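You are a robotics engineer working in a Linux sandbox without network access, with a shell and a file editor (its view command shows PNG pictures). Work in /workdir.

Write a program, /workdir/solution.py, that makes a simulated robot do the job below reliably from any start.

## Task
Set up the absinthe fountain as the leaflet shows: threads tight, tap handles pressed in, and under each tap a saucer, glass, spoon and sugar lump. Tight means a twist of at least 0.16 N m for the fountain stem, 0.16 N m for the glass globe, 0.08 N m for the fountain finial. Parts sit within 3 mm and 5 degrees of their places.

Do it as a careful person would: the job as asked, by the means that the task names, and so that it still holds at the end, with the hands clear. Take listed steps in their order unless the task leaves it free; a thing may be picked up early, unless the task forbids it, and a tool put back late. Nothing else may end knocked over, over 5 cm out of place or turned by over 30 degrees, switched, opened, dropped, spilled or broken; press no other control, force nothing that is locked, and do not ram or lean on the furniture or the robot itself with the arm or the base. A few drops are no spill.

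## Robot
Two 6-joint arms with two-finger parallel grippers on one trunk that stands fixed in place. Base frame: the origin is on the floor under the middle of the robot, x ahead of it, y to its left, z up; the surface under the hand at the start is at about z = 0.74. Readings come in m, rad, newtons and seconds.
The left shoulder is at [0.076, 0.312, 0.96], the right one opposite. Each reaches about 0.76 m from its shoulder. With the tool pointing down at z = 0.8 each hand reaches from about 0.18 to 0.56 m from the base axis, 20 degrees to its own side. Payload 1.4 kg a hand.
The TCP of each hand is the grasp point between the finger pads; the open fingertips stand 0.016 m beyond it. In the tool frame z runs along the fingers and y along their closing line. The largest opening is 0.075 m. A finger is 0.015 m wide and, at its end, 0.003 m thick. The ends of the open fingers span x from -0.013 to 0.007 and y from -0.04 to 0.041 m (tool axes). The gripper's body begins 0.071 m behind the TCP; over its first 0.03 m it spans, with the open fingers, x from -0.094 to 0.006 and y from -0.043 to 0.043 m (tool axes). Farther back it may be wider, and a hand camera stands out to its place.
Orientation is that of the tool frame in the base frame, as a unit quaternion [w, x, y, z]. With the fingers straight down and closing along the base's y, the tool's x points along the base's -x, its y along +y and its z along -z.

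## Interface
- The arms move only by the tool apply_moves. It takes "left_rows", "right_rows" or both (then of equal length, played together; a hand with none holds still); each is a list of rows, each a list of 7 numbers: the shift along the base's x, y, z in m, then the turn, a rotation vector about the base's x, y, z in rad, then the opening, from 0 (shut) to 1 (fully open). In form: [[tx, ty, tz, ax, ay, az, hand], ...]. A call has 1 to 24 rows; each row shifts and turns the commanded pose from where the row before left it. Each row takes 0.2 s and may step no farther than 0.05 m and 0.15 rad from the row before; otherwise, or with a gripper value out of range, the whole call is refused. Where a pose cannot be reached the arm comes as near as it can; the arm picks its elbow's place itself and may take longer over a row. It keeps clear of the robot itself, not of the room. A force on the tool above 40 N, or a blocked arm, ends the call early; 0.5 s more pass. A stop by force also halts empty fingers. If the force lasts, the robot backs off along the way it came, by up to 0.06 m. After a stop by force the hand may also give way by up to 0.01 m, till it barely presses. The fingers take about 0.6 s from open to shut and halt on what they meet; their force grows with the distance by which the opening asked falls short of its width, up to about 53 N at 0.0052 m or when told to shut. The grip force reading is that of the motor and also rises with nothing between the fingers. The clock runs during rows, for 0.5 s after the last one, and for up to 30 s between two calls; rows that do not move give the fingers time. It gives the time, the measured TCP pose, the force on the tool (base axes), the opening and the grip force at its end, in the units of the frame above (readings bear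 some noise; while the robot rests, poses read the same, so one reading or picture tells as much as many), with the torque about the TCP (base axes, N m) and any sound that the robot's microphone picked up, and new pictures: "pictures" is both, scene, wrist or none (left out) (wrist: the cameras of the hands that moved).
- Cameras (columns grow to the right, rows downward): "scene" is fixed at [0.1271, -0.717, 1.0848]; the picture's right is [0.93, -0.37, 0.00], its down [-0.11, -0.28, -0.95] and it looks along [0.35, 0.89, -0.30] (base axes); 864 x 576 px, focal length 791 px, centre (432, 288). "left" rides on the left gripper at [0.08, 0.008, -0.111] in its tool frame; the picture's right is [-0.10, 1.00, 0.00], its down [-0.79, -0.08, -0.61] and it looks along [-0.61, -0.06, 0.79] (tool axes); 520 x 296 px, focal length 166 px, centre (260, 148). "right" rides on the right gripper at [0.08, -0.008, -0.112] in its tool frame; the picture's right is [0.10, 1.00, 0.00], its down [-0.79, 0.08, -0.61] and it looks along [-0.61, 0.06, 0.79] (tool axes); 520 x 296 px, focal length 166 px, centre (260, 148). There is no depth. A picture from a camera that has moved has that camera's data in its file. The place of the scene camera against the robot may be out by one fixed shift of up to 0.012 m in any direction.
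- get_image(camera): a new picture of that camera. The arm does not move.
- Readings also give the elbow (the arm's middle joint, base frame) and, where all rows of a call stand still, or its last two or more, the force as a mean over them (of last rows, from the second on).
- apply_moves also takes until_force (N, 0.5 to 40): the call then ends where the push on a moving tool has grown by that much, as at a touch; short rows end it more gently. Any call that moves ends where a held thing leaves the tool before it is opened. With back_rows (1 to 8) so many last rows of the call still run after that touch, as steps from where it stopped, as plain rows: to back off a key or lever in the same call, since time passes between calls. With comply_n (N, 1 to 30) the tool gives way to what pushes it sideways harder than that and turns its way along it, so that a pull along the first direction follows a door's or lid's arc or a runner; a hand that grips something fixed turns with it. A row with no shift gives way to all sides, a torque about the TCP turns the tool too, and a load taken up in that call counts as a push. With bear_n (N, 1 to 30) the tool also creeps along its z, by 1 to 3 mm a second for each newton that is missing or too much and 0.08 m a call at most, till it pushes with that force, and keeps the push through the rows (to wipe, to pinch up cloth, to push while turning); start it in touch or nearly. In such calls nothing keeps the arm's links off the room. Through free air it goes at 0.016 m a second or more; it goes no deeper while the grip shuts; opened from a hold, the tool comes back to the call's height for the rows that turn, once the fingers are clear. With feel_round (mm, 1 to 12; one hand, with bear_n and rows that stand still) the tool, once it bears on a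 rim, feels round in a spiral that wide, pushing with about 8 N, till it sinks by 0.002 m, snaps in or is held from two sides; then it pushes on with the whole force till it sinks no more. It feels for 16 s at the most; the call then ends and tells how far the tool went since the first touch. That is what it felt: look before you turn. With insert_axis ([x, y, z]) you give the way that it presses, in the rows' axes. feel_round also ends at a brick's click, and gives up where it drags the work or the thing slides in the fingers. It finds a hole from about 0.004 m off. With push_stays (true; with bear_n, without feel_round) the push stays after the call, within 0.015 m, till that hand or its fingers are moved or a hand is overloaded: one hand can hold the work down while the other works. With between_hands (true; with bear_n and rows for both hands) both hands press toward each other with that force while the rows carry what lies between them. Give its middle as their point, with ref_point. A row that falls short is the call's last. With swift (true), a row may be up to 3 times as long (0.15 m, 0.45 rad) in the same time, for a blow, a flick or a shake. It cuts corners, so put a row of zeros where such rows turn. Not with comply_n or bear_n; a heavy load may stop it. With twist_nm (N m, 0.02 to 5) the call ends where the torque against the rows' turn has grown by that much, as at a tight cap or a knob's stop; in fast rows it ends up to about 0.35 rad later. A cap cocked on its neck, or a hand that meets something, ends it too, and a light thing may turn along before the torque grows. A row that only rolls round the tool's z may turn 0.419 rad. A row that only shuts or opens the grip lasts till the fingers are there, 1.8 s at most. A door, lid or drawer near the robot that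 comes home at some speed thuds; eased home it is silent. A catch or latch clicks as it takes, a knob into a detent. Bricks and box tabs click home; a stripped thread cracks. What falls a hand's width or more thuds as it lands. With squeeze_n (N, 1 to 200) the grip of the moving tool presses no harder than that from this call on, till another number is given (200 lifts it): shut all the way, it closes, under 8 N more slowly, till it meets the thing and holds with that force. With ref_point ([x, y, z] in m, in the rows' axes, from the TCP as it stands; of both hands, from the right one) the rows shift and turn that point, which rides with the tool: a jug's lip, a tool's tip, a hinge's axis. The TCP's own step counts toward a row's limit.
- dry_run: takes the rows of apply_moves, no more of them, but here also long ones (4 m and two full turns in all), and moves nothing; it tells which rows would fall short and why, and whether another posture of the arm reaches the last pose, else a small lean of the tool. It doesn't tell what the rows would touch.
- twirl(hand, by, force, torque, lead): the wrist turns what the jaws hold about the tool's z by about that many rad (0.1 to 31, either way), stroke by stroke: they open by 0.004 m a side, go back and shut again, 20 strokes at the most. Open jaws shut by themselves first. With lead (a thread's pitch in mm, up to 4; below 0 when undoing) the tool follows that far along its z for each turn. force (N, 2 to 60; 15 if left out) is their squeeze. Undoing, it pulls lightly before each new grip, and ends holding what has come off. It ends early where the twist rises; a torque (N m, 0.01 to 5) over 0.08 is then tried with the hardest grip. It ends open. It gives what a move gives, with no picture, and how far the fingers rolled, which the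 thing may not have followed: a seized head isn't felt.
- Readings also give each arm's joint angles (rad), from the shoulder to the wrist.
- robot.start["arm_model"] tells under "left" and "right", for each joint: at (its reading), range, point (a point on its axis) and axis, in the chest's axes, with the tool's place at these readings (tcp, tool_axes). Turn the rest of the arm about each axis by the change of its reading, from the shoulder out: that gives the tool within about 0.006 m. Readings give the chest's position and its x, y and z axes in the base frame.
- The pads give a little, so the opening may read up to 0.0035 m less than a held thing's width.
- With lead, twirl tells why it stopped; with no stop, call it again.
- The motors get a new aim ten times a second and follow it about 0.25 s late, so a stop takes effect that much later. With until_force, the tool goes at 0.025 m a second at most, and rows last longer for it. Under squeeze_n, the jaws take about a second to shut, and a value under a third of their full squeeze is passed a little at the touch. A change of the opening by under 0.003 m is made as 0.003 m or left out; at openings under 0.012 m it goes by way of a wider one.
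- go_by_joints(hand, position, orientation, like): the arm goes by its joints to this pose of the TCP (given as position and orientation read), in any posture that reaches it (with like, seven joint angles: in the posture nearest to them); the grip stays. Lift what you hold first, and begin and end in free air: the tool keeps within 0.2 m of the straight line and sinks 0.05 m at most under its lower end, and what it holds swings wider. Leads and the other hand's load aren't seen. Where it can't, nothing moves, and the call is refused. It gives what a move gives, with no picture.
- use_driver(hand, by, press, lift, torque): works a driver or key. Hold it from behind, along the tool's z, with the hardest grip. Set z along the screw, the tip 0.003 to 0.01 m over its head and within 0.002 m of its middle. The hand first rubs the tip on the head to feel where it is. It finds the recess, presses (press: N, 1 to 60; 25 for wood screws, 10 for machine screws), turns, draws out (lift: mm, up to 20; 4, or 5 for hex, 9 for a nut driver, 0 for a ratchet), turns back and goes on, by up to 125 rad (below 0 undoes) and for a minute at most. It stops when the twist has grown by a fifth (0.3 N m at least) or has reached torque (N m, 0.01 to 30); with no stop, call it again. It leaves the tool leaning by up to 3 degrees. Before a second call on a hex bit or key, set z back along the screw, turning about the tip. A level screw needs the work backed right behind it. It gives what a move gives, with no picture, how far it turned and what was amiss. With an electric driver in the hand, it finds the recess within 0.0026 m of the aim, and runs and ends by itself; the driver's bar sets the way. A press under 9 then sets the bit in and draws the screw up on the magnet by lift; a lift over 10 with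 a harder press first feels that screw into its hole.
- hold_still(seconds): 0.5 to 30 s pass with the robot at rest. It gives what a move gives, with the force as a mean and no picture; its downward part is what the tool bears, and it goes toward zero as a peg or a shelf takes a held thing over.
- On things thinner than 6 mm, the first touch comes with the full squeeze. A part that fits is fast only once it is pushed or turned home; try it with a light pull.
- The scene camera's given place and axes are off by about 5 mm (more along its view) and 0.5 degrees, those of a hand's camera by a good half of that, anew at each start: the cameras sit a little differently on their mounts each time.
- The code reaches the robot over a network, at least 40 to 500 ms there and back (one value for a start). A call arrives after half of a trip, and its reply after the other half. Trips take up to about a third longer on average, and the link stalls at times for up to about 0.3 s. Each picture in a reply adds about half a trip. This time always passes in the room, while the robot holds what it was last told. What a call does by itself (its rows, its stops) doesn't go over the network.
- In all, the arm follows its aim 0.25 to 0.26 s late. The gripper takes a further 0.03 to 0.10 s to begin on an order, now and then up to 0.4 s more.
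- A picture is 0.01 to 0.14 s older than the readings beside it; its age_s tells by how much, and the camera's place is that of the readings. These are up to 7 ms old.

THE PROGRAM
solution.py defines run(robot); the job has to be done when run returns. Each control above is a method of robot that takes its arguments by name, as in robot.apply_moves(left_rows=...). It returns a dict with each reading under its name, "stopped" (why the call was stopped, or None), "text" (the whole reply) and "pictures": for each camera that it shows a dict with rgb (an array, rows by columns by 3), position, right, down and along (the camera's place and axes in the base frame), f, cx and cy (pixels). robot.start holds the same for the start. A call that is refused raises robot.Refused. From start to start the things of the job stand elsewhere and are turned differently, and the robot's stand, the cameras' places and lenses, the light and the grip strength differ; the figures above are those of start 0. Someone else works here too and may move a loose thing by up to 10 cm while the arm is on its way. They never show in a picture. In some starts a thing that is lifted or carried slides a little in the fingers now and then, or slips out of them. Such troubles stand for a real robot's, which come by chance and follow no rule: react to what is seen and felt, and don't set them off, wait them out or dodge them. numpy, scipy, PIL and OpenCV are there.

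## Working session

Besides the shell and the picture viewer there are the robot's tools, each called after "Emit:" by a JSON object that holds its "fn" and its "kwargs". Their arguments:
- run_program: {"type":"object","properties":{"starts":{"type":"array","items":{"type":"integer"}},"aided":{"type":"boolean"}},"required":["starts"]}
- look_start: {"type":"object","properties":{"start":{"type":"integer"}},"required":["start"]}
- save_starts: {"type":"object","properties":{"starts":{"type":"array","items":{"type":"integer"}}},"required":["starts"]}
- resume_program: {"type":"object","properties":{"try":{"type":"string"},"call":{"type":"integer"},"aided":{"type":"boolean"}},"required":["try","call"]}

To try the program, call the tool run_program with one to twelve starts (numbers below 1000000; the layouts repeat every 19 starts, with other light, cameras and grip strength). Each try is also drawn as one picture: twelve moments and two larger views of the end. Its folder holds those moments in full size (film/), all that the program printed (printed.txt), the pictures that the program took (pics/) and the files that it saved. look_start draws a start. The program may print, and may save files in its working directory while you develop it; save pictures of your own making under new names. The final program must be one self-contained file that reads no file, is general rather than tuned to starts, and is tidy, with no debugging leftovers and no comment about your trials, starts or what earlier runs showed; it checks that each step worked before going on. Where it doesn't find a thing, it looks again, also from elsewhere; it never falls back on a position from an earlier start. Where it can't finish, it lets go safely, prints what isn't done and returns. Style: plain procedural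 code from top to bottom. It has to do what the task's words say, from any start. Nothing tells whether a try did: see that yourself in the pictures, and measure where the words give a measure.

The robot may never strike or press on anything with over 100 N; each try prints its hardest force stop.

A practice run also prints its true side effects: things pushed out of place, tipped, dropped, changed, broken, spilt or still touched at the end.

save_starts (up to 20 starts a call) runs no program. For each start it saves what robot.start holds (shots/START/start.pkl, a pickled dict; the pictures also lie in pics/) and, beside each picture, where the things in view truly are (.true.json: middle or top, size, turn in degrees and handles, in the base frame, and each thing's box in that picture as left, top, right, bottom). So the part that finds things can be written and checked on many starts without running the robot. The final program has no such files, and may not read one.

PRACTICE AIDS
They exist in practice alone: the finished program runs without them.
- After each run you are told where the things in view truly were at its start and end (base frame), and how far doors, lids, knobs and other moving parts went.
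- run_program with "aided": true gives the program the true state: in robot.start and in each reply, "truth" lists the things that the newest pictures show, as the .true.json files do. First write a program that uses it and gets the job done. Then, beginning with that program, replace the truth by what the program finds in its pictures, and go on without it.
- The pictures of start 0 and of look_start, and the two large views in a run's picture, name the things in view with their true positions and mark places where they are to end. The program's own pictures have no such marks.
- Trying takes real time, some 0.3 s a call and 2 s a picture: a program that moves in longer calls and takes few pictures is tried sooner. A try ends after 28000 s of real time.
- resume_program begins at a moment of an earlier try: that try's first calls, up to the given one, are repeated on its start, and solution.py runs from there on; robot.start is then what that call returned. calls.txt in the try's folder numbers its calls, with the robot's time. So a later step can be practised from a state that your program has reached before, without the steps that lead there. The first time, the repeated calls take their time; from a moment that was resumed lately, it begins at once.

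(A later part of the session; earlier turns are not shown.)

```bash
cd /workdir; cat src/plan.py src/grip.py
```

```text
FINGER_LAYERS = [(14.5, -9, 3), (10.5, -12, 4), (6, -16, 5), (0.5, -21, 6.5), (-6, -27, 8.5), (-14, -35, 11),
                 (-24, -44, 14), (-36, -58, 18), (-50, -90, 24), (-62, -94, 24)]
FINGER_BALLS = np.array([(x, thick / 2, z, thick / 2) for z, back, thick in FINGER_LAYERS
                         for x in np.linspace(6 - thick / 2, back + thick / 2, 5 if z > -45 else 7)]) / 1000
PALM_BALLS = np.array([(x, y, -82, 17) for x in (-9, -32, -56, -79) for y in (-32, -11, 11, 32)]
                      + [(-44, 0, z, 35) for z in (-110, -135, -160)] + [(-82, 0, -105, 19)]
                      + [(x, 0, -120, 10) for x in (-4, 10, 24, 38, 52, 66)]) / 1000
ARM_BALLS = [(1, [(0, 0, z, 0.045) for z in (0.08, 0.14, 0.2)] + [(0, 0, UPPER, 0.058)]),
             (2, [(x, 0, FORE_Z, 0.043) for x in (0.05, 0.1, 0.15, 0.2)] + [(FORE_X, 0, FORE_Z, 0.047)]),
             (3, [(0.035, 0, 0.02, 0.044), (WRIST, 0, 0.058, 0.047), (WRIST, 0, 0.005, 0.046)])]
ARM_COUNT = sum(len(balls) for _, balls in ARM_BALLS)
HAND_RADII = np.r_[FINGER_BALLS[:, 3], FINGER_BALLS[:, 3], PALM_BALLS[:, 3], 0.023]
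RADII = np.r_[[ball[3] for _, balls in ARM_BALLS for ball in balls], HAND_RADII]
JOINT_REACH = np.array([0.55, 0.6, 0.45, 0.28, 0.2, 0.13])


def hand_balls(hand, opening):
    """The middles of balls that fill the gripper and its camera, in the tool frame."""
    finger = FINGER_BALLS[:, :3] + np.multiply.outer(opening, EY / 2)[..., None, :]
    body = np.r_[PALM_BALLS[:, :3], [(0.088, 0.008 * SIDE[hand], -0.121)]]
    return np.concatenate([finger, finger * (1, -1, 1), np.broadcast_to(body, finger.shape[:-2] + body.shape)], -2)


def arm_balls(hand, q, opening):
    frames = links(hand, q)
    return np.concatenate([carry(frames[k], np.array(b)[:, :3]) for k, b in ARM_BALLS] + [carry(frames[5], hand_balls(hand, opening))], -2)


def other(hand):
    return HANDS[hand == "left"]


def world_pose(thing):
    return thing.pose if thing.hand is None else tool(thing.hand) @ thing.in_hand


def room_for(points, radii, skip=(), cap=0.03):
    """Least distance from each row of balls to the things in the room."""
    flat, sizes = points.reshape(-1, 3), np.broadcast_to(radii, points.shape[:-1]).ravel()
    least = np.full(len(flat), cap)
    low, high = flat.T - sizes - cap, flat.T + sizes + cap
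    lowest, highest = low.min(1), high.max(1)
    for name, thing in S.things.items():
        if name in skip or thing.absent:
            continue
        place = world_pose(thing) if S.held.get(thing.hand) is thing else thing.pose
        corners = carry(place, thing.shape.corners)
        a, b = corners.min(0), corners.max(0)
        if (a < highest).all() and (b > lowest).all():
            near = np.nonzero((low[2] < b[2]) & (high[1] > a[1]) & (low[1] < b[1]) & (high[0] > a[0]) & (low[0] < b[0]) & (high[2] > a[2]))[0]
            local = (flat[near] - place[:3, 3]) @ place[:3, :3]
            least[near] = np.minimum(least[near], pieces_distance(thing.shape.pieces, local) - sizes[near])
    return least.reshape(points.shape[:-1]).min(-1)


def room_between(points, radii, others):
    """Least distance from each row of balls to the balls of the other arm."""
    flat = points.reshape(-1, 3)
    least = np.full(len(flat), np.inf)
    near = np.nonzero(((flat > others.min(0) - 0.15) & (flat < others.max(0) + 0.15)).all(1))[0]
    for some in np.array_split(near, len(near) // 8000 + 1):
        square = (flat[some] ** 2).sum(1) + (others ** 2).sum(1)[:, None] - 2 * others @ flat[some].T
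        least[some] = (np.sqrt(np.maximum(square, 0)) - RADII[:, None]).min(0)
    return (least.reshape(points.shape[:-1]) - radii).min(-1)


def clearance(hand, q, opening=None, skip=(), load="skin", partner=True):
    """Room left round an arm and what it holds, for each row of true joint angles."""
    q, held = np.atleast_2d(q), S.held[hand]
    points = arm_balls(hand, q, max(S.gap[hand], gap(hand)) if opening is None else opening)
    skip = tuple(skip) + ((held.name,) if held else ())
    x, y, z = np.moveaxis(points[:, ARM_COUNT - 3:], -1, 0)
    trunk = np.where(z < 0.87, 0.14, 0.09) + np.where(z < 0.87, 0.017, 0.035) * ramp(np.abs(y), 0.2, 0.12) * ramp(z, 1.25, 1.15)
    body = np.minimum(np.hypot(x - 0.06, y - 0.3 * SIDE[hand]) - 0.05, x - trunk)
    result = np.minimum(room_for(points, RADII, skip), (body - RADII[ARM_COUNT - 3:]).min(1))
    cargo = carry(fk(hand, q) @ held.in_hand, getattr(held.shape, load)) if held and load else None
    if cargo is not None:
        result = np.minimum(result, np.minimum(room_for(cargo, 0.0, skip), cargo[..., 0].min(1) - 0.14))
    if partner:
        others = arm_balls(other(hand), joints(other(hand)), gap(other(hand)))
        result = np.minimum(result, room_between(points, RADII, others))
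        if cargo is not None:
            result = np.minimum(result, room_between(cargo[:, ::2], 0.002, others))
    return result


def within_limits(q):
    return np.minimum(q - Q_LOW, Q_HIGH - q).min(-1) - 0.03


def laden_room(hand, q, form, places):
    """The room that is left when a load makes the arm sag: an arm too far off its command counts as blocked."""
    told = told_joints(hand, q, weight_torque(hand, q, form, places))
    return np.minimum(within_limits(told), 12 * (MAX_LAG - norm(fk(hand, told)[..., :3, 3] - fk(hand, q)[..., :3, 3], axis=-1)))


def solve(hand, T):
    """True joint angles for true tool poses, with the room that the limits leave (below 0: out of reach)."""
    q, inside = ik(hand, T)
    stretch = np.where(inside < np.minimum(q - Q_LOW, Q_HIGH - q).min(-1), inside, 1.0)
    room = np.minimum(within_limits(q - S.offset[hand]), np.minimum(stretch, q[..., 2] - 0.36))
    held = S.held[hand]
    return q, np.minimum(room, laden_room(hand, q, held.shape, T @ held.in_hand)) if held else room


def between(a, b, step=0.012):
    return np.linspace(a, b, int(np.abs(b - a) @ JOINT_REACH / step) + 2)


def detours(hand, nodes, start, goal, count=40):
    """Joint angles to try on a way round: some near the nodes of a search, some with the arm drawn in or up."""
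    T = fk(hand, nodes[np.int32(len(nodes) * np.sqrt(rng.uniform(size=count)))])
    reach, sway, lift, back = rng.choice([0.0, 0.4, 1.0, 2.0], (4, count, 1))
    shifts = (0.012 + 0.025 * reach) * rng.normal(size=(count, 3)) + 0.035 * lift * EZ - 0.035 * back * T[:, :3, 2]
    near = pose(rot(0.13 * sway * rng.normal(size=(count, 3))) @ T[:, :3, :3], T[:, :3, 3] + shifts)
    q = start + np.clip(rng.uniform(-0.3, 1.3, (count, 1)), 0, 1) * (goal - start)
    q[:, 1:5] += rng.uniform(0.6, 1.1, (count, 1)) * (rng.uniform((-0.6, 0.7, 0.2, 1.1), (-0.1, 1.9, 1.4, 2.0), (count, 4)) - q[:, 1:5])
    q, room = solve(hand, np.concatenate([near, fk(hand, q + 0.15 * sway * rng.normal(size=q.shape))]))
    return rng.permutation(q[room > 0])


def route(hand, goal, margin, skip, care):
    """A path of joint angles from where the arm is to the goal that keeps clear of everything known, or None.

    Two trees of clear moves are grown from its ends till they meet. Near an end that is tight, and with less care, less than the margin will do.
    """
    ends = np.array([joints(hand), goal])
    tips, tight = fk(hand, ends)[:, :3, 3], np.minimum(clearance(hand, ends, skip=skip, load="sparse") - 0.002, margin * care)

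    def clear(q):
        away = norm(fk(hand, q)[:, None, :3, 3] - tips, axis=-1) + 0.05 * np.abs(q[:, None] - ends).max(-1)
        return clearance(hand, q, skip=skip, load="sparse") >= np.minimum((tight + 0.13 * care * away).min(1), margin * (1 + care) / 2)

    def farthest(pairs, step):
        lines = [between(a, b, step) for a, b in pairs]
        fine = np.split(clear(np.concatenate(lines)), np.cumsum([len(line) for line in lines])[:-1])
        return [line[max(np.argmin(np.r_[good, False]) - 1, 0)] for line, good in zip(lines, fine)]

    def free(a, b):
        return all((farthest([(a, b)], step)[0] == b).all() for step in (0.08, 0.012))

    def grow(tree, targets):
        nearest = [min(tree, key=lambda path: np.abs(path[-1] - q) @ JOINT_REACH) for q in targets]
        paths = [path + [q] for path, q in zip(nearest, farthest([(path[-1], q) for path, q in zip(nearest, targets)], 0.013 + margin * care / 2))]
        tree += [path for path in paths if np.abs(path[-1] - path[-2]) @ JOINT_REACH > 0.02]
        return paths

    if free(*ends):
        return ends[1:]
    trees = [[[end]] for end in ends]
    for turn in range(int(12 / care)):
        targets = detours(hand, np.array([path[-1] for path in trees[turn % 2]]), *ends)[:24]
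        targets = targets[clear(targets)][:6] if len(targets) else targets
        grown = grow(trees[turn % 2], targets) if len(targets) else []
        met = [a + b[-2::-1] for a, b in zip(grown, grown and grow(trees[1 - turn % 2], [a[-1] for a in grown])) if (a[-1] == b[-1]).all()]
        for path in sorted(met, key=lambda path: (np.abs(np.diff(path, axis=0)) @ JOINT_REACH).sum()):
            path = path[::-1] if turn % 2 else path
            for k in range(len(path) - 2, 0, -1):
                if free(path[k - 1], path[k + 1]):
                    del path[k]
            if clearance(hand, np.concatenate([between(a, b, 0.006) for a, b in zip(path, path[1:])]), skip=skip).min() > min(tight.min() - 0.002, 0.003):
                return np.array(path[1:])
    return None


def plan_route(hand, goal, margin, skip=()):
    paths = (route(hand, goal, margin, skip, care) for care in (1, 0.5, 0.25, 0.15))
    return next((path for path in paths if path is not None), None)


def go(hand, path, speed=1.0):
    find_aim(hand)
    S.sag[hand] = np.zeros(6)
    stopped = follow(hand, path, speed)
    if stopped and norm(tool(hand)[:3, 3] - fk(hand, path[-1])[:3, 3]) > 0.02:
        raise Trouble(f"the {hand} arm was held up: {stopped}")


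def travel(hand, goal, speed=1.0, margin=0.02, skip=()):
    """Moves by a clear route to true joint angles."""
    find_aim(hand)
    path = plan_route(hand, goal, margin, skip)
    if path is None:
        raise Trouble(f"no clear way for the {hand} arm")
    go(hand, path, speed)


def shifted(T, shifts):
    return pose(T[:3, :3], T[:3, 3] + shifts)


def way_out(hand, T, opening, loaded=False, skip=()):
    """The best short straight way by which the tool gets clear from a tight place, or what it holds gets to where it can rise.

    It gives the shifts along that way and a cost, or None.
    """
    back = -T[:3, 2]
    ways = [unit(back + k * up()) * length for k in (0, 0.5, 1.5, 50) for length in (0.03, 0.055)]
    ways += [unit(back + k * T[:3, 0]) * 0.04 for k in (-0.7, 0.7)]
    if loaded:
        ways = ways[2:8] + [length * (axis_turn(2, a) @ unit((1, 0, rise))) for a in np.arange(18) * np.pi / 9
                            for rise, length in ((0.08, 0.07), (0.15, 0.13), (0.4, 0.1), (1, 0.06))]
    shifts = np.array(ways)[:, None] * np.array([0.06, 0.15, 0.3, 0.45, 0.6, 0.8, 1])[:, None] + loaded * 0.002 * up()
    first = clearance(hand, solve(hand, T)[0], opening, skip, partner=False)[0]
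    q, reach = solve(hand, shifted(T, shifts))
    for some in np.split(np.arange(len(ways)), [6] if loaded else []):
        some = some[reach[some].min(1) > 0]
        some = some[clearance(hand, q[some, -1], opening, skip, partner=False) > 0.006] if len(some) else some
        if len(some) and loaded:
            cargo = carry(shifted(T, shifts[some, -1:] + np.outer((0.02, 0.04, 0.07), up())) @ S.held[hand].in_hand, S.held[hand].shape.skin[::2])
            some = some[room_for(cargo, 0.0, (*skip, S.held[hand].name)).min(1) > 0.004]
        if len(some):
            room = clearance(hand, q[some].reshape(-1, 6), opening, skip, partner=False).reshape(len(some), -1)
            cost = 60 * (0.02 - np.minimum(room[:, -1], 0.02)) + 100 * (0.008 - np.minimum(room, 0.008)).mean(1) + 3 * norm(shifts[some, -1], axis=1)
            cost[room.min(1) < min(first - 0.001, 0.002)] = np.inf
            if cost.min() < (1.0 if loaded and some[0] < 6 else np.inf):
                return Bag(shifts=shifts[some[cost.argmin()]], cost=cost.min())
    return None


def add_thing(name, form, place):
    S.things[name] = Bag(name=name, kind=name.rstrip(" 12"), shape=form, pose=place, hand=None, in_hand=None, grip=None, since=0.0,
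                         parent=None, seat=None, lost=False, absent=False, done=False, fast=False, sought=False, misses=0, faults=0,
                         home=None, onward=[], off=np.zeros(3), lead=np.zeros(3))
    return S.things[name]


def hand_mask(view):
    """Where the hand hides the room in its own camera's picture."""
    mask = np.zeros(view.rgb.shape[:2], np.uint8)
    pixels, depth = project(view, carry(view.tool, hand_balls(view.hand, view.gap)[:-7]))
    for (u, v), d, r in zip(pixels, depth, HAND_RADII):
        cv2.circle(mask, (int(u), int(v)), int((r + 0.002) / d * view.f * 1.1), 1, -1)
    return mask
def across(low, high, width, cost=0.0):
    """A hold across a round part's axis, between two heights."""
    return (0, 0, low), (0, 0, high), EY, width, cost


HOLDS = {
    "stem": [across(34, 46, 18.2, 0.3), across(80, 100, 30.4), across(105, 150, 22, 0.5), across(155, 183, 17), across(204, 206, 28.8)],
    "bar": [((0, 0, 10), (0, 0, 12), (np.sin(a), np.cos(a), 0), 35.6, 0.0) for a in rad([-35, -20, 0, 20, 35])]
           + [((28, 0, 9.2), (45, 0, 9.2), (0, np.cos(a), np.sin(a)), 9.8, 1.5) for a in rad([-30, 0, 30])],
    "washer": [across(1.5, 1.5, 31.8)],
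    "globe": [across(1, 4, 50), across(133, 138, 65.6)],
    "handle": [((0, y, 20), (0, y, 28), EX, 21.6, 0.0) for y in (-2, 2)] + [((0, 0, 26), (0, 0, 29), EY, 5.4, 0.0), across(3, 7, 9, 2.0)],
    "guard": [across(106, 110, 13.4), across(106, 110, 13.4), across(60, 90, 5.8, 0.3)],
    "lid": [across(33, 34, 4.4)],
    "crowned lid": [across(44, 47, 21.6)],
    "finial": [across(16, 19, 21.6)],
    "saucer": [((0, 46, 14.5), (0, 48, 15.9), (0, -0.575, 0.818), 3.0, 0.0)],
    "glass": [across(84, 105, 62), across(84, 105, 62), across(116, 121, 67, 2.0)],
    "spoon": [((-62, 0, 1), (-50, 0, 1), EY, 10.2, 0.0), ((-22, 0, 1), (-14, 0, 1), EY, 42, 0.5)],
    "sugar": [((0, 0, 9), (0, 0, 12), EY, 15.6, 0.0)],
}
SPARES = {"saucer": (3.3, 4), "guard": (4, 6), "lid": (4, 6), "sugar": (4, 6)}
PAD = np.array([(x, 0, z) for z in (16, 13, 10, 7, 4, 0, -4, -9, -15, -22, -29) for x in np.linspace(6, -9 - 0.7 * (16 - z), 7)]) / 1000
CORNER_BALLS = [0, 4, 47, 53, 54, 58, 101, 107, -1]


def grips_of(thing, count=3600):
    """Many ways to hold a kind of thing: tool poses in its frame, with widths, openings and costs."""
    kind = thing.kind
    if kind not in S.grips:
        choice = rng.integers(len(HOLDS[kind]), size=count)
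        low, high, closing, width, cost = (np.array(column, float)[choice] for column in zip(*HOLDS[kind]))
        contact, closing = (low + rng.uniform(size=(count, 1)) * (high - low)) / 1000, unit(closing) * rng.choice([-1, 1], (count, 1))
        R = tool_frame(np.cross(closing, rng.normal(size=(count, 3))), closing)
< truncated lines 269-280 >
...bs(bite) < (0.003 if kind in ("stem", "glass") else 0.0012)) & (free > (0.001 if kind in SPARES else 0.003))
        cost = cost + 4 * ramp(depth, 0.007, 0.016) ** 3 + 0.3 * ramp(depth, 0.002, -0.004) + 0.8 * ramp(free, 0.009, 0.003) + (0.5 + 300 * aside) * (aside > 0)
        S.grips[kind] = Bag(frames=frames[kept], contact=contact[kept], width=width[kept], opening=opening[kept], cost=cost[kept])
    return S.grips[kind]


def grip_number(grips, k):
    return Bag(frame=grips.frames[k], contact=grips.contact[k], width=grips.width[k], opening=grips.opening[k], number=k, faults=0)


def like_places(form, place, count=24):
    """The places at which a thing looks the same as at this one."""
    count = form.folds or count
    return place @ pose(axis_turn(2, np.arange(count) * 2 * np.pi / count))


def site(form, place, entry=None, skip=(), turn=0.0, slack=((0, 0),), push=0.0, count=24):
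    """Where a thing is or is to go.

    It comes straight down from the height of the entry, may touch the things in skip and has then to be turned clockwise or pushed.
    Slack lists the tilts and heights at which it may be let go.
    """
    choices = [(shifted(like, lift * up()) @ turn_about(form.centre, tilt * EX), lift, 6 * abs(tilt) + 100 * lift)
               for (tilt, lift), like in product(slack, like_places(form, place, count))]
    places, lifts, costs = map(np.array, zip(*choices))
    checks = [pose(p=np.outer((entry or 0.02) - lifts, up()))]
    checks += [np.broadcast_to(turn_about(place[:3, 3], -turn * up()), places.shape)] * (turn > 0)
    return Bag(origin=place[:3, 3], places=places, costs=costs, checks=checks, entry=entry, skip=skip, turn=turn, push=push)


def strain(form, places, contact, closing):
    """The cost of the turning load that a thing's weight puts on a grip."""
    moment = 9.81 * form.mass * np.cross(form.weight_at - contact, places[..., 2, :3])
    twisting = np.abs((moment * closing).sum(-1))
    return 5 * twisting + 25 * np.maximum(twisting - 0.12, 0) + 2 * norm(moment, axis=-1)


def posture_cost(q, reach):
    return 1.5 * ramp(reach, 0.25, 0) ** 2 + 0.15 * (q[..., 4] - np.pi / 2) ** 2 + 0.08 * q[..., 5] ** 2


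def over_table(hand, T, openings):
    return (carry(inv(S.table) @ T, hand_balls(hand, openings)[:, CORNER_BALLS])[..., 2] - HAND_RADII[CORNER_BALLS]).min(1)


def hold_table(hand, thing, where, grips, allowed=None, most=1200):
    """The cost of holding a thing at each of a site's places with each of the grips."""
    allowed = np.arange(len(grips.cost)) if allowed is None else allowed
    costs = np.full((len(where.places), len(grips.cost)), np.inf)
    T = where.places[:, None] @ grips.frames[allowed]
    q, reach = solve(hand, T)
    p, g = np.nonzero(reach > 0)
    T, q, reach, g = T[p, g], q[p, g], reach[p, g], allowed[g]
    for check in where.checks:
        reach = np.minimum(reach, solve(hand, check[p] @ T)[1])
    cost = where.costs[p] + grips.cost[g] / 2 + strain(thing.shape, where.places[p], grips.contact[g], grips.frames[g, :3, 1])
    for failed in S.failures:
        cost = cost + 2 * ramp(norm((T - failed)[:, :3] * (1, 1, 1, 5), axis=(1, 2)), 0.7, 0.2)
    if where.push:
        torque = where.push * jacobian(hand, q, where.origin)[:, 5]
        reach, cost = np.minimum(reach, within_limits(told_joints(hand, q, torque))), cost + 0.6 * norm(torque[:, 3:], axis=1)
    kept = np.nonzero((over_table(hand, T, grips.opening[g]) > 0) & (reach > 0))[0]
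    kept = kept[np.argsort((cost + posture_cost(q, reach))[kept] + rng.exponential(1.0, len(kept)))[:3 * most]]
    for some in np.split(kept, range(most // 2, len(kept), most // 2)):
        if len(some) and np.isfinite(costs).sum() < most / 4:
            spare = np.minimum(reach[some], laden_room(hand, q[some], thing.shape, where.places[p[some]]))
            room = clearance(hand, q[some], grips.opening[g[some]], (thing.name,), load=None, partner=False)
            if thing.shape.size < 0.06:
                room = np.minimum(room, clearance(hand, q[some], grips.width[g[some]], (thing.name,), load=None, partner=False))
            total = cost[some] + posture_cost(q[some], spare) + 2 * ramp(room, 0.008, 0) ** 3
            costs[p[some], g[some]] = np.where((room > 0) & (spare > 0), total, np.inf)
    return costs


def hold_costs(hand, thing, where, allowed=None, most=1200):
    """For each grip of a thing, the least cost of holding it so at a site, and at which of the site's places."""
    costs = hold_table(hand, thing, where, grips_of(thing), allowed, most)
    return costs.min(0), where.places[costs.argmin(0)]


def passage(hand, thing, place, grip, where):
    """How the empty hand gets to a thing at a place, and how the thing gets away from there; or None."""
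    T, kept = place @ grip.frame, (thing.pose, thing.in_hand, S.held[hand])
    thing.pose, S.held[hand] = place, None
    empty = way_out(hand, T, grip.opening)
    thing.in_hand, S.held[hand] = inv(grip.frame), thing
    loaded = None
    if empty and where.entry is None:
        loaded = way_out(hand, T, grip.width, True, where.skip)
    elif empty:
        rise = where.entry - (place[:3, 3] - where.origin) @ up()
        shifts = np.outer(np.linspace(0, rise, int(rise / 0.008) + 2)[1:], up())
        turned = [turn_about(place[:3, 3], -share * where.turn * up()) @ shifted(T, shifts[0]) for share in (0.3, 0.6, 1)]
        q, reach = solve(hand, np.concatenate([shifted(T, shifts), turned]))
        room = min(clearance(hand, q, grip.width, load=None, partner=False).min(),
                   clearance(hand, q, grip.width, where.skip, partner=False).min())
        loaded = Bag(shifts=shifts, cost=posture_cost(q, reach).max() / 2 + 2 * ramp(room, 0.005, 0) ** 2) if reach.min() > 0 and room > 0.0005 else None
    thing.pose, thing.in_hand, S.held[hand] = kept
    return Bag(place=place, in_hand=inv(grip.frame), origin=where.origin, empty=empty.shifts, loaded=loaded.shifts, cost=empty.cost + loaded.cost) if loaded else None


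def best_move(hand, thing, here, source, there, target, tries=14):
    """The best grip that works at two sites, given the hold costs of both."""
    grips, total, best = grips_of(thing), source[0] + target[0], None
    for _ in range(tries):
        k = total.argmin()
        if total[k] >= (best.cost - 1.2 if best else np.inf):
            break
        grip = grip_number(grips, k)
        start = passage(hand, thing, source[1][k], grip, here)
        end = start and passage(hand, thing, target[1][k], grip, there)
        if end and (not best or total[k] + start.cost + end.cost < best.cost):
            best = Bag(hand=hand, grip=grip, start=start, end=end, site=there, onward=[], cost=total[k] + start.cost + end.cost)
        total = total + 0.5 * (norm(source[1][:, :3] @ grips.frames - source[1][k, :3] @ grip.frame, axis=(1, 2)) < 0.25)
        total[k] = np.inf
    return best


def free_spots(thing, lean=0.0, count=5000):
    """Places on the table, or in a recess of the plinth, where a thing could be put down, if need be leaning by an angle."""
    form, plinth = thing.shape, S.things["plinth"]
    rests = [pose(axis_turn(1, tilt)) @ rest for rest in form.rests[:2 if thing.hand or thing.pose[2, 2] < 0.9 else form.usual] for tilt in (-lean, lean)]
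    rests = np.array([pose(p=-carry(rest, form.links[:, 0])[:, 2].min() * EZ) @ rest for rest in rests])
    x, y = (rng.uniform(-1, 1, (count, 2)) * TABLE_HALF).T
    places = on_table(x, y, rng.uniform(-np.pi, np.pi, count), rests[rng.integers(len(rests), size=count)])
    points = carry(places, form.skin[::len(form.skin) // 50 + 1])
    local = carry(inv(S.table), points)
    inside = ((np.abs(local[..., :2]) < TABLE_HALF - 0.025).all(-1) | (local[..., 2] > 0.012)).all(1) & (local[..., 0].max(1) < TABLE_HALF[0] - 0.04)
    places = places[inside][room_for(points[inside], 0.0, (thing.name, "room")) > 0.015]
    recesses = [plinth.pose @ at(x, 0, 15) for x in (-118, 118) if thing.kind in ("globe", "stem", "glass", "guard", "crowned lid")]
    return np.array([r for r in recesses if room_for(carry(r, form.skin), 0.0, (thing.name, "room", "plinth")) > 0.015] + list(places[:1000]))


def spot_site(thing, spot):
    return site(thing.shape, spot, 0.03, ("room", "plinth"), slack=[(0, 0), (0, 0.003), (0, 0.007)][:3 if thing.hand else 1])


def likely_grips(costs, count=60):
    return np.argsort(costs + rng.exponential(0.5, len(costs)))[:min(count, np.isfinite(costs).sum())]


def promise(thing, spots, holds, draws=50):
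    """A quick guess at the cost of holding a thing at each of many spots with a grip that also works at another site."""
    grips, result = grips_of(thing), np.full(len(spots), np.inf)
    spins = like_places(thing.shape, np.eye(4))
    for hand, (costs, _) in holds.items():
        if np.isfinite(costs).any():
            g = rng.choice(likely_grips(costs), (len(spots), draws))
            T = spots[:, None] @ spins[rng.integers(len(spins), size=g.shape)] @ grips.frames[g]
            q, reach = solve(hand, T)
            s, d = np.nonzero(reach > 0.05)
            cost = costs[g[s, d]] + posture_cost(q[s, d], reach[s, d]) + grips.cost[g[s, d]] / 2
            np.minimum.at(result, s, np.where(over_table(hand, T[s, d], grips.opening[g[s, d]]) > 0, cost, np.inf))
    return result


def link(thing, there, holds):
    """The hand that holds a thing best both at a site and at the one of the hold costs, with that cost and its hold costs there."""
    held = {hand: hold_costs(hand, thing, there, likely_grips(costs), 40) for hand, (costs, _) in holds.items()}
    hand = min(held, key=lambda hand: (held[hand][0] + holds[hand][0]).min())
    return Bag(hand=hand, held=held[hand], cost=(held[hand][0] + holds[hand][0]).min())


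def plan_move(thing, goal, depth=1):
    """The next move that brings a thing to its goal: straight there, or to a free spot from which it gets on better."""
    engaged = norm(thing.pose[:3, 3] - goal.origin) < 0.015
    here = site(thing.shape, thing.pose, goal.entry if engaged else None, goal.skip if engaged else (), count=36)
    targets = {hand: hold_costs(hand, thing, goal) for hand in HANDS}
    moves = [best_move(hand, thing, here, hold_costs(hand, thing, here, np.nonzero(np.isfinite(target[0]))[0]), goal, target)
             for hand, target in targets.items()]
    for meant in thing.onward[-1:]:
        source, target = (hold_costs(meant.hand, thing, where, np.array([meant.grip.number])) for where in (here, goal))
        moves.append(best_move(meant.hand, thing, here, source, goal, target))
    best = min(filter(None, moves), key=lambda move: move.cost, default=None)
    limit = best.cost if best else np.inf
    if limit < 7 + 3 * len(thing.onward):
        return best
    sources, spots = {hand: hold_costs(hand, thing, here) for hand in HANDS}, free_spots(thing)
    for hand, source in sources.items():
        move = best_move(hand, thing, here, source, goal, hold_costs(hand, thing, goal, np.nonzero(np.isfinite(source[0]))[0]), 8)
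        if move and move.cost < limit:
            best, limit = move, move.cost
    ahead, stops = promise(thing, spots, targets), []
    guesses = promise(thing, spots, sources) + ahead
    for k in np.argsort(guesses + rng.exponential(0.7, len(spots)))[:min(np.isfinite(guesses).sum(), 60)]:
        there = spot_site(thing, spots[k])
        first = link(thing, there, sources)
        last = link(thing, there, targets) if first.cost < np.inf else first
        stops += [(first.cost + last.cost, there, first, last)] * bool(last.cost < np.inf)
        if len(stops) == 16:
            break
    for cost, there, first, last in sorted(stops, key=lambda stop: stop[0]):
        move = max(first.cost, last.cost) + 2.5 < limit and best_move(first.hand, thing, here, sources[first.hand], there, first.held, 6)
        onward = move and best_move(last.hand, thing, there, last.held, goal, targets[last.hand], 6)
        total = np.hypot(move.cost, onward.cost) + 2 if onward else np.inf
        if total < limit:
            best, limit, move.onward = move, total, [onward]
    if best is None and depth and any(np.isfinite(costs).any() for costs, _ in sources.values()):
        for k in np.argsort(ahead + 2 * (spots[:, 2, 2] < 0.9) + 4 * norm(spots[:, :3, 3] - thing.pose[:3, 3], axis=1) + rng.exponential(0.5, len(spots)))[:4]:
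            best = best or plan_move(thing, spot_site(thing, spots[k]), 0)
    return best


def landing(thing, where):
    """How a held thing gets to a site with the grip as it is, or None."""
    grip = thing.grip
    grip.frame = inv(thing.in_hand)
    single = Bag(frames=grip.frame[None], contact=grip.contact[None], width=np.array([grip.width]), opening=np.array([grip.opening]), cost=np.zeros(1))
    costs, best = hold_table(thing.hand, thing, where, single)[:, 0], None
    for k in np.argsort(costs)[:8]:
        way = costs[k] < (best.cost - 0.3 if best else np.inf) and passage(thing.hand, thing, where.places[k], grip, where)
        if way and (not best or way.cost + costs[k] < best.cost):
            best, way.cost = way, way.cost + costs[k]
    return best


def turning_grip(thing, push):
    """The hand, the grip and the start of the best long clockwise stroke round a standing thing."""
    grips, step, best = grips_of(thing), rad(10), None
    some = np.nonzero((grips.width > 0.02) & (grips.opening > grips.width + 0.007))[0]
    some = some[np.argsort(grips.cost[some] + rng.exponential(0.5, len(some)))[:90]]
    places = thing.pose @ pose(axis_turn(2, -step * np.arange(36)))
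    for hand in HANDS:
        q, reach = solve(hand, places[:, None] @ grips.frames[some])
        torque = push * jacobian(hand, q, thing.pose[:3, 3])[..., 5, :]
        good = (np.minimum(reach, 0.05 + within_limits(told_joints(hand, q, torque))) > 0.08) & (np.abs(q - np.roll(q, 1, 0)).max(-1) < 0.45)
        if good.any():
            openings = np.broadcast_to(grips.opening[some], good.shape)[good]
            good[good] = clearance(hand, q[good], openings, (thing.name,), partner=False) > 0.003
        runs = np.cumprod([np.roll(good, -k, 0) for k in range(18)], 0)
        effort = (runs * [np.roll(posture_cost(q, reach) + 0.6 * norm(torque[..., 3:], axis=-1), -k, 0) for k in range(18)]).max(0)
        costs = 60 / (runs.sum(0) + 0.1) + grips.cost[some] + effort
        for start, k in zip(*np.unravel_index(np.argsort(costs, None)[:12], costs.shape)):
            grip, count = grip_number(grips, some[k]), runs[:, start, k].sum()
            way = count > 3 and costs[start, k] < (best.cost if best else np.inf) and way_out(hand, places[start] @ grip.frame, grip.opening)
            if way and (not best or costs[start, k] + way.cost < best.cost):
                best = Bag(hand=hand, grip=grip, place=places[start], empty=way.shifts, angles=step * np.arange(count), cost=costs[start, k] + way.cost)
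    if best is None:
        raise Trouble(f"no hand can turn the {thing.name}")
    return best
```

```bash
cd /workdir; cat src/seats.py src/look.py src/job.py
```

```text
def fitting(mouth, stop=0, slack=((0, 0),), thread=0.0, start=0.0, bear=1.0, push=0.0, feels=True, drop=None, turn=0.06):
    """How a part meets its seat, in mm over it: where it first engages and how far it goes down freely.

    Slack lists tilts (rad) and further heights at which it may be let go. Thread is the twist (N m) that it needs, start the turn (rad)
    after which it stands by itself, and bear the push (N) that keeps the work still while it is turned. Push is the force (N) that presses
    it home, a part that feels has to find a hole or a pin, drop is the height at which a part that nothing guides is centred and let go,
    and turn is how askew (rad) it may sit.
    """
    return Bag(mouth=mouth / 1000, stop=stop / 1000, slack=[(tilt, lift / 1000) for tilt, lift in slack], thread=thread, start=start,
               bear=bear, push=push, feels=feels, drop=drop and drop / 1000, turn=turn)


FITTINGS = {
    "stem": fitting(13, 5, thread=0.16, start=1.0),
    "bar": fitting(30, turn=0.04),
    "washer": fitting(11.6, slack=((0, 1), (0, 3), (0, 5))),
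    "globe": fitting(8.6, 4, thread=0.16, start=1.0),
    "handle": fitting(13.7, 4, push=23),
    "guard": fitting(119.5, slack=((0, 2), (0, 4), (0, 7), (0, 10)), drop=0.5),
    "finial": fitting(8.6, 4.5, thread=0.08, bear=19),
    "crowned lid": fitting(7.6),
    "saucer": fitting(5, slack=((0, 0), (0, 2)), feels=False),
    "glass": fitting(14, feels=False, drop=2.5),
    "spoon": fitting(0, feels=False, drop=1.2),
    "sugar": fitting(0, slack=((0, 0), (0.2, 1), (-0.2, 1)), feels=False, drop=1.2),
}


def family(thing):
    """A thing and all that it is mounted on."""
    return [thing] + family(thing.parent) if thing else []


def seat_site(thing, parent, seat):
    how = FITTINGS[thing.kind]
    skip = tuple(t.name for t in family(parent) + [t for t in S.things.values() if t.parent is parent and t.kind in ("washer", "guard")])
    return site(thing.shape, shifted(parent.pose @ seat, how.stop * up()), how.mouth - how.stop + 0.012, skip, how.start, how.slack, how.push)
LEAST_SUPPORT = {"glass": 0.22, "globe": 0.18, "guard": 0.22, "saucer": 0.22, "spoon": 0.26, "handle": 0.17}
SEAT_SUPPORT = {**LEAST_SUPPORT, "spoon": 0.29, "sugar": 0.3, "washer": 0.33}


def look(hand):
    send(hand, [aimed(hand)])
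    return snap(hand)


def viewpoint(hand, point, rise, shun=(), skip=(), near=0.12, facing=(), count=6000):
    """Joint angles at which a hand's camera has a clear, near view of a point, or None.

    It looks down by about the angle of rise and across the shunned directions, and keeps off the other arm at the joint angles it faces.
    """
    bearing = np.arctan2(point[1] - 0.3 * SIDE[hand], point[0] - 0.06)
    R = aim(bearing + rng.uniform(-1.5, 1.5, count), rng.uniform(-0.4, 1.9, count), rng.normal(size=count) * 0.6)
    ray = unit(np.c_[rng.uniform(-0.9, 0.9, count), rng.uniform(-0.6, -0.17, count), np.ones(count)]) * near * 4 ** rng.uniform(size=(count, 1))
    T = pose(R, point - (R @ carry(S.mount[hand], ray)[..., None])[..., 0])
    q, reach = solve(hand, T)
    eyes = carry(T, S.mount[hand][:3, 3])
    ways = unit(eyes - point)
    cost = np.log(norm(ray, axis=1)) + np.abs(np.arcsin(ways[:, 2]) - rise) + 0.6 * norm(ray[:, :2] / ray[:, 2:] + (0, 0.33), axis=1) + 0.3 * posture_cost(q, reach)
    cost += sum(1.2 * np.maximum(ways @ unit(way), 0) ** 2 for way in shun)
    others = [arm_balls(other(hand), angles, gap(other(hand))) for angles in [joints(other(hand)), *facing]]
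    skip = (*skip, *[thing.name for thing in S.held.values() if thing])
    order = np.nonzero(reach > 0.02)[0]
    for some in np.array_split(order[np.argsort(cost[order])], len(order) // 160 + 1):
        if len(some):
            line = point + (eyes[some, None] - point) * np.linspace(0.12, 0.9, 20)[:, None]
            sight = np.minimum(room_for(line, 0.0, skip), room_between(line, 0.0, others[0]))
            cost[some] += ramp(sight, 0.018, 0.004)
            some = some[sight > 0.004]
        if len(some):
            balls = arm_balls(hand, q[some], gap(hand))
            some = some[(clearance(hand, q[some]) > 0.025) & (np.min([room_between(balls, RADII, arm) for arm in others], 0) > 0.04)]
        if len(some):
            return q[some[cost[some].argmin()]]
    return None


def resting(thing, shift=0.003):
    """The guess that a thing rests where it was last seen."""
    tilt, turn = (0.004, 0.03) if thing.parent or thing.kind == "plinth" else (0.01 if thing.pose[:3, 2] @ up() > 0.99 else 0.03, 0.1)
    return guess(thing.shape, thing.pose, doubt(thing.pose, shift, 0.0012, tilt, turn, up()), [thing.name])


def holding(thing, start=None):
    """The guess that a thing is still in the hand, though it may have turned about the closing line and slid down between the pads."""
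    start = thing.in_hand if start is None else start
    A, down = np.kron(np.eye(2), start[:3, :3].T), np.r_[0, 0, 0, up() @ tool(thing.hand)[:3, :3] * (1, 0, 1)]
    A[3:, :3] = np.cross(thing.grip.contact, start[:3, :3]).T
    spread = np.diag(np.square([0.015, 0.03, 0.015, 0.0012, 0.0008, 0.0012])) + 0.002 ** 2 * np.outer(down, down)
    return guess(thing.shape, start, A @ spread @ A.T, [thing.name], thing.hand)


def borne_out(thing, result):
    """Whether the newest pictures that show enough of a fitted thing agree with it."""
    shown = result.counts >= 15
    newest = shown & (result.times > result.times[shown].max(initial=0) - 2)
    return not shown.any() or min(result.support, 1.4 * result.each[newest].max()) > LEAST_SUPPORT.get(thing.kind, 0.22)


def difference(form, a, b):
    """How far apart (m) and how turned (rad) two places of a shape are, leaving out what its symmetry hides."""
    off = inv(a) @ b
    spin, span = np.arctan2(off[1, 0] - off[0, 1], off[0, 0] + off[1, 1]), 2 * np.pi / max(form.folds, 1)
    tilt = np.arccos(np.clip(off[2, 2], -1, 1))
    return norm(carry(off, form.centre) - form.centre), np.hypot(tilt, ((spin + span / 2) % span - span / 2) * (form.folds > 0))


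def shift_thing(thing, place):
    """Sets a thing's place, and takes along what is mounted on it."""
    for child in [t for t in S.things.values() if t.parent is thing]:
        shift_thing(child, place @ inv(thing.pose) @ child.pose)
    thing.pose = place


def check_place(thing, views, shift=0.003):
    """Fits a resting thing anew; a finial on its lid is found by the lid."""
    thing = thing.parent if thing.kind == "finial" and thing.parent else thing
    result = fit([resting(thing, shift)], views, (shift + 0.001, shift, 0.002, 0.001, 0.0005, 0.0003))
    note("place", thing, result, views)  # dev
    if borne_out(thing, result):
        shift_thing(thing, result.place)
    elif not (thing.parent and GLASS in thing.shape.paints):
        lose(family(thing)[-1], "is not where it was")


def check_neighbours(thing, views):
    """Makes sure that the larger loose parts round a thing are still where they were."""
    for each in list(S.things.values()):
        loose = each.kind in HOLDS and not (each in family(thing) or each.parent or each.hand or each.absent)
        if loose and each.shape.size > 0.03 and (thing.name, each.name) not in S.doubted and norm(horizontal(middle(each) - middle(thing))) < 0.25:
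            result = fit([resting(each)], views, (0.004, 0.002, 0.001, 0.0005))
            if result.counts.max() >= 30 and result.each[result.counts >= 30].max() < (0.22 if each.kind == "glass" else 0.17):
                note("neighbour", each, result, views)  # dev
                S.doubted.add((thing.name, each.name))
                lose(each, "has been moved")


def hold_scan(thing, views):
    """Likely ways for a thing to sit in the fingers after it has turned and slid, each with how far-fetched it is."""
    contact, down = carry(thing.in_hand, thing.grip.contact), -unit(up() @ tool(thing.hand)[:3, :3] * (1, 0, 1))
    turns = np.linspace(-1.3, 1.3, 2 * int(np.clip(thing.shape.size / 0.0025, 12, 24)) + 1)
    side = np.linspace(-1, 1, 41) * min(0.04, thing.shape.size)
    slides = np.stack(np.meshgrid(side, 0, side, indexing="ij"), -1)[:, 0]
    starts = [turn_about(contact, turn * EY) @ thing.in_hand for turn in turns]
    sums = np.array([sum(edge_scores(view, thing.shape, view.tools[thing.hand] @ start, slides @ view.tools[thing.hand][:3, :3].T, 70)
                         for view in views) for start in starts])
    odd = 0.03 * np.abs(turns)[:, None, None] + 0.3 * norm(slides, axis=-1) + 1.5 * norm(slides - np.maximum(slides @ down, 0)[..., None] * down, axis=-1)
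    scores = sums[:, 0] / (sums[:, 1] + 3000) - 0.6 * odd
    peaks = np.argwhere(scores == ndimage.maximum_filter(scores, 5))
    return [(shifted(starts[k], slides[i, j]), odd[k, i, j]) for k, i, j in peaks[np.argsort(-scores[tuple(peaks.T)])[:6]]]


def check_hold(thing, views):
    """Finds how a thing sits in the hand."""
    grip, contact = thing.grip, carry(thing.in_hand, thing.grip.contact)
    result = fit([holding(thing)], views, (0.005, 0.003, 0.002, 0.001, 0.0005, 0.0003), 0.002)
    note("hold", thing, result, views)  # dev
    loosened = abs(gap(thing.hand) - grip.width) > 0.0006
    if loosened or result.support < 0.33:
        tries = [(fit([holding(thing, start)], views, (0.003, 0.002, 0.001, 0.0005, 0.0003), 0.002), odd) for start, odd in hold_scan(thing, views)]
        merit, best = max(((t.support * min(1, t.counts.sum() / 40) - odd, t) for t, odd in tries), key=lambda pair: pair[0])
        if merit > (1.05 if loosened else 1.25) * result.support + 0.01:
            note("hold again", thing, best, views)  # dev
            result = best
    thing.in_hand, grip.contact, grip.width = result.place, carry(inv(result.place), contact), gap(thing.hand)
    grip.opening = min(max(grip.opening, grip.width + 0.007), MAX_GAP)


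def glance(point, count, height=None, skip=()):
    """New pictures of a point from several sides; the hands keep clear of whatever may stand round it up to a height."""
    views, ways = [], []
    hands = sorted(HANDS, key=lambda hand: (bool(S.held[hand]), abs(point[1] - 0.3 * SIDE[hand])))
    for rise in np.resize([0.8, 1.2, 0.6] if height else [0.4, 0.8], count):
        add_thing("unknown", KEEP_OFF, pose(S.table[:3, :3], point + (height or 0) * up())).absent = not height
        goals = ((hand, viewpoint(hand, point, rise, ways, ["unknown", *skip], 0.18 if height else 0.14)) for hand in hands)
        hand, goal = next(((hand, goal) for hand, goal in goals if goal is not None), (None, None))
        del S.things["unknown"]
        path = hand and plan_route(hand, goal, 0.028)
        if path is not None:
            go(hand, path)
            views.append(look(hand))
            ways.append(views[-1].pose[:3, 3] - point)
    return views


def seat_scan(thing, views, reach):
    """The place at which a thing shows best if it has been turned on its seat, and shifted within a reach."""
    side, span = np.arange(-reach, reach + 0.001, 0.002), 2 * np.pi / thing.shape.folds if thing.shape.folds else 0.0
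    shifts = np.stack(np.meshgrid(side, side), -1).reshape(-1, 2) @ S.table[:3, :2].T
    places = thing.pose @ pose(axis_turn(2, np.linspace(-span / 2, span / 2, int(span * thing.shape.size / 0.003) + 1)))
    sums = np.array([sum((edge_scores(view, thing.shape, place, shifts, 100) for view in views), np.zeros((2, len(shifts)))) for place in places])
    S.fields.clear()
    turn, shift = np.unravel_index((sums[:, 0] / (sums[:, 1] + 3000)).argmax(), (len(places), len(shifts)))
    return shifted(places[turn], shifts[shift])


def find_bar(bar):
    """Finds how the tap bar is turned on the stem."""
    views = glance(middle(bar), 3, skip=[t.name for t in S.things.values() if family(t)[-1] is family(bar)[-1]])
    shift_thing(bar, seat_scan(bar, views, 0.0))
    check_place(bar, views, 0.002)


def relocate(thing):
    """Looks for a lost thing round its last place, and then farther and farther off."""
    spot, views, thing.sought = carry(inv(S.table), middle(thing))[:2], [], False
    members = [t.name for t in S.things.values() if family(t)[-1] is thing]
    for hand in HANDS:
        if not S.held[hand]:
            park(hand)
    for reach in (0.12, 0.25, 1.3)[min(thing.misses // 2, 2):]:
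        low, high = np.clip([spot - reach, spot + reach], -TABLE_HALF - 0.02, TABLE_HALF + 0.02)
        xs, ys = (np.linspace(a, b, 2 * int(np.ceil((b - a) / 0.26)) + 1)[1::2] for a, b in zip(low, high))
        for y, x in product(ys, xs):
            views += glance(carry(S.table, np.array([x, y, 0.02])), 4 if reach < 0.2 else 2, min(2 * thing.shape.size, 0.15) - 0.02, members)
        for thorough in (False, True)[:1 + (reach < 0.2)]:
            result = search(thing.kind, views, low, high, members, thorough)
            S.fields.clear()
            result and note("found %.2f" % result.score, thing, result, best_views(views, carry(result.start, thing.shape.centre), 8))  # dev
            if result and result.score > 1.3 * LEAST_SUPPORT.get(thing.kind, 0.22):
                shift_thing(thing, min(like_places(thing.shape, result.place), key=lambda place: norm(place - thing.pose)))
                thing.lost, thing.absent, thing.misses = False, False, thing.misses + 1
                if "bar" in members[1:]:
                    find_bar(S.things["bar"])
                return
    thing.lost, thing.absent = False, True
STEPS = [("stem", "plinth", at(z=20)), ("bar", "stem", at(z=210)), ("washer", "bar", at(z=18.4)), ("globe", "bar", at(z=21.4)),
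         ("handle 1", "bar", at(86, 0, 8.7)), ("handle 2", "bar", at(-86, 0, 8.7)), ("guard", "globe", at(z=20.5)),
         ("finial", "lid", at(z=28)), ("lid", "globe", at(z=132.4)),
         ("saucer 1", "plinth", at(118, 0, 15)), ("saucer 2", "plinth", at(-118, 0, 15)),
         ("glass 1", "saucer 1", at(z=4.5)), ("glass 2", "saucer 2", at(z=4.5)),
         ("spoon 1", "glass 1", at(z=126, turn=(0, 0, 90))), ("spoon 2", "glass 2", at(z=126, turn=(0, 0, 90))),
         ("sugar 1", "spoon 1", at(z=2)), ("sugar 2", "spoon 2", at(z=2))]
STOCK = ["plinth", "leaflet", "saucer 1", "saucer 2", "holder", "bar", "bar stand", "rack", "washer", "washer stand", "lid", "stem", "dish",
         "finial", "handle 1", "handle 2", "spoon 1", "spoon 2", "globe", "glass 1", "glass 2", "guard", "sugar 1", "sugar 2"]


def take_stock(views):
    """Finds the table and everything on it; what the pictures do not show counts as lost."""
    S.table, S.things = pose(p=TABLE_Z * EZ), {}
    find_table(views)
    for name in STOCK:
        kind, low, high = name.rstrip(" 12"), -TABLE_HALF - 0.02, TABLE_HALF + 0.02
        if kind == "sugar" and not S.things["dish"].lost:
            low, high = carry(inv(S.table), middle(S.things["dish"]))[:2] + np.array([[-0.03], [0.03]])
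        result = search(kind, views, low, high)
        thing = add_thing(name, SHAPES[kind], result.place if result else S.table)
        thing.lost = thing.absent = not result or result.score < 0.15
        thing.misses = 4 * thing.lost
        log("  stock", name, "%.2f" % (result.score if result else 0), carry(inv(S.table), middle(thing)) * 1000)  # dev
        if kind in ("plinth", "dish"):
            level_table(views)
    S.fields.clear()
    add_thing("room", SURROUNDINGS, S.table)
    plinth = S.things["plinth"]
    plinth.pose = min(like_places(plinth.shape, plinth.pose), key=lambda place: place[1, 0])


def aside(thing, goal=None, away=None, lean=0.0):
    """Free spots for a thing, the likeliest first: on its way to a goal, or away from a point that is to be cleared."""
    spots = free_spots(thing, lean)
    cost = 4 * norm(spots[:, :3, 3] - middle(thing), axis=1) + 2 * (spots[:, 2, 2] < 0.9) + rng.exponential(0.3, len(spots))
    cost += 10 * (norm(spots[:, :2, 3] - S.things["plinth"].pose[:2, 3], axis=1) < 0.25)
    if goal:
        cost += np.minimum(promise(thing, spots, {hand: hold_costs(hand, thing, goal) for hand in HANDS}), 8)
    if away is not None:
        cost += 10 * (norm(spots[:, :2, 3] - away[:2], axis=1) < 0.22)
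    if thing.hand:
        T = spots[:, None] @ like_places(thing.shape, np.eye(4)) @ inv(thing.in_hand)
        low = over_table(thing.hand, T.reshape(-1, 4, 4), np.full(T[..., 0, 0].size, thing.grip.opening)).reshape(T.shape[:2]) < 0
        cost += 20 * ((solve(thing.hand, T)[1] < 0.05) | low).all(1)
    else:
        here = site(thing.shape, thing.pose, count=36)
        cost += np.minimum(promise(thing, spots, {hand: hold_costs(hand, thing, here) for hand in HANDS}), 30)
    homes = [thing.home] * (thing.kind in ("spoon", "washer", "bar") and thing.home is not None and norm(thing.home[:3, 3] - thing.pose[:3, 3]) > 0.1)
    return [spot_site(thing, spot) for spot in [*homes, *spots[np.argsort(cost)[:25]]]]


def spot_for(thing, goal=None):
    """A spot at which a held thing can be put down with the grip as it is, and the way there."""
    for lean in (0.0, 0.3, 0.6, 0.9):
        for spot in aside(thing, goal, lean=lean):
            way = approach(thing, spot)
            if way:
                log("===== aside", thing.name, way.place[:3, 3] * 1000, lean)  # dev
                return spot, way
    raise Trouble(f"there is no spot to put the {thing.name} down")


def blocker_of(thing):
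    """The loose part without which the hands get at a thing best, or None."""
    here, gains = site(thing.shape, thing.pose, count=36), {}
    near = [t for t in S.things.values() if t.kind in HOLDS and t is not thing and not t.parent and norm(middle(t) - middle(thing)) < 0.22]
    for each in near:
        each.absent = True
        gains[each.name] = sum(np.exp(-hold_costs(hand, thing, here)[0] / 3).sum() for hand in HANDS) * (1 + middle(each)[2] - middle(thing)[2])
        each.absent = False
    return max(near, key=lambda each: gains[each.name], default=None)


def fetch(thing, goal):
    """Picks a thing up, or first what lies on it or in the way; gives the spot that this is to be carried to, if not to the goal."""
    burden = max((t for t in S.things.values() if thing in family(t)[1:]), key=lambda t: len(family(t)), default=None)
    move = None if burden else plan_move(thing, goal)
    if move is None:
        blocker = burden or blocker_of(thing)
        moves = (plan_move(blocker, spot, 0) for spot in aside(blocker, away=middle(thing))[:3]) if blocker else ()
        thing, move = blocker, next(filter(None, moves), None)
    if move is None:
        raise Trouble("no grip is within reach")
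    log("=====", thing.name, told(move), "final" if move.site is goal else "stop")  # dev
    pick(thing, move)
    thing.onward = thing.onward + move.onward
    return None if move.site is goal else move.site


def check_seat(thing, views, leeway):
    """Makes sure by sight that a thing sits at its place, on its own seat and in the whole."""
    parent, how = thing.parent, FITTINGS[thing.kind]
    aside_by, above, turned = inspect(thing, views)
    thing.off = (parent.off + aside_by) * bool(how.drop or not how.feels)
    faults = [norm(aside_by) / (0.002 if how.drop else 0.0025), norm(thing.off) / 0.0026, abs(above) / 0.003, turned / how.turn]
    if not how.thread and max(faults) > leeway or how.push and not thing.fast:
        thing.parent, thing.done, thing.faults = None, False, thing.faults + 1
        thing.lead = thing.lead - (aside_by + parent.off / 2) / 2 * bool(how.drop and norm(aside_by) < 0.005)
        raise Trouble(f"the {thing.name} sits off its place")
    shift_thing(thing, shifted(parent.pose @ thing.seat, aside_by))
    thing.done = True


def recover(thing, parent, seat):
    """Looks for whatever has been lost; a thing that was lost near its seat is first looked for on it."""
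    near = norm(horizontal(thing.pose[:3, 3] - (parent.pose @ seat)[:3, 3])) < 0.04
    if thing.lost and near and not (thing.sought or thing.parent or family(parent)[-1].lost):
        thing.parent, thing.seat, thing.pose = parent, seat, parent.pose @ seat
        thing.sought, thing.lost, thing.absent = True, False, False
        inspect(thing, [])
    for each in list(S.things.values()):
        needed = each is thing or each in family(parent)
        if each.lost or each.absent and needed:
            relocate(each)
        if each.absent and needed:
            raise Impasse(f"the {each.name} cannot be found")


def advance(thing, parent, seat, plan):
    """Takes the next step that brings a thing onto its seat."""
    held, how, hands = S.held["left"] or S.held["right"], FITTINGS[thing.kind], []
    for hand in HANDS if plan.upset else ():
        get_clear(hand)
    plan.upset = False
    recover(thing, parent, seat)
    if thing.parent is None:
        goal = seat_site(thing, parent, inv(parent.pose) @ shifted(parent.pose @ seat, thing.lead - parent.off / 2))
        if held is None:
            plan.stop = fetch(thing, goal)
            return
        way = approach(held, plan.stop or goal) if (plan.stop or held is thing) and held.grip.faults < 3 else None
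        if way is None:
            (plan.stop, way), held.grip.faults = spot_for(held, goal if held is thing else None), 0
        try:
            if plan.stop:
                put_down(held, way)
                return
            hands = mount(thing, parent, way)
        except Trouble:
            held.grip.faults += 1
            S.failures += [way.place @ inv(held.in_hand)] * (held.grip.faults > 1)
            lift_off(held, way)
            raise
        thing.parent, thing.seat = parent, seat
        if not how.thread:
            rest = min(like_places(thing.shape, parent.pose @ seat), key=lambda place: norm(place - thing.pose))
            thing.pose = shifted(rest, horizontal(thing.pose[:3, 3] - rest[:3, 3]))
    if how.thread and not thing.fast:
        checkpoint(thing.name + "_started")  # dev
        hands = tighten(thing)
    if thing.kind == "finial":
        thing.done, parent.kind, parent.shape = True, "crowned lid", SHAPES["crowned lid"]
        del S.things[thing.name]
    else:
        check_seat(thing, [look(hand) for hand in hands], 1 + 0.07 * thing.faults)


def install(name, parent_name, seat):
    thing, parent, plan = S.things[name], S.things[parent_name], Bag(stop=None, upset=False, troubles=0)
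    for _ in range(40):
        try:
            advance(thing, parent, seat, plan)
        except MISHAPS as trouble:
            log("TROUBLE", trouble if isinstance(trouble, Trouble) else traceback.format_exc())  # dev
            plan.upset, plan.troubles = True, plan.troubles + 1
            if plan.troubles > 10:
                raise
        if thing.done:
            checkpoint(name.replace(" ", ""))  # dev
            return
    raise Trouble(f"the {name} could not be brought to its place")


def undone():
    return [step for step in STEPS if step[0] in S.things and not S.things[step[0]].done]


def review():
    """Looks the place settings over once more; a part that has been shifted counts as not done."""
    for number in "12":
        setting = [S.things[f"{kind} {number}"] for kind in ("saucer", "glass", "spoon", "sugar")]
        views = glance(middle(setting[1]) + 0.03 * up(), 4, skip=[t.name for t in setting])
        for thing in setting:
            try:
                check_seat(thing, views, 1.4 + 0.07 * thing.faults)
            except Trouble as trouble:
                log("REVIEW", trouble)  # dev
                thing.done = False
                break


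def leave():
    """Puts down what the hands still hold, and takes them clear of the work."""
    for hand in HANDS:
        try:
            if S.held[hand]:
                put_down(S.held[hand], spot_for(S.held[hand])[1])
        except MISHAPS:
            let_down(hand)
    for hand in HANDS:
        try:
            get_clear(hand)
            park(hand)
        except MISHAPS as trouble:
            print(f"The {hand} hand is not at rest: {trouble}.")


def run(robot):
    begin(robot)
    try:
        take_stock(survey())
        for _ in range(3):
            while undone():
                install(*undone()[0])
            review()
            if not undone():
                break
    except (Impasse, *MISHAPS) as trouble:
        print(f"Stopped: {trouble}.")
    leave()
    missing = [step[0] for step in (undone() if "plinth" in S.things else STEPS)]
    print("Not done: " + ", ".join(missing) + "." if missing else "The fountain is set up.")
```

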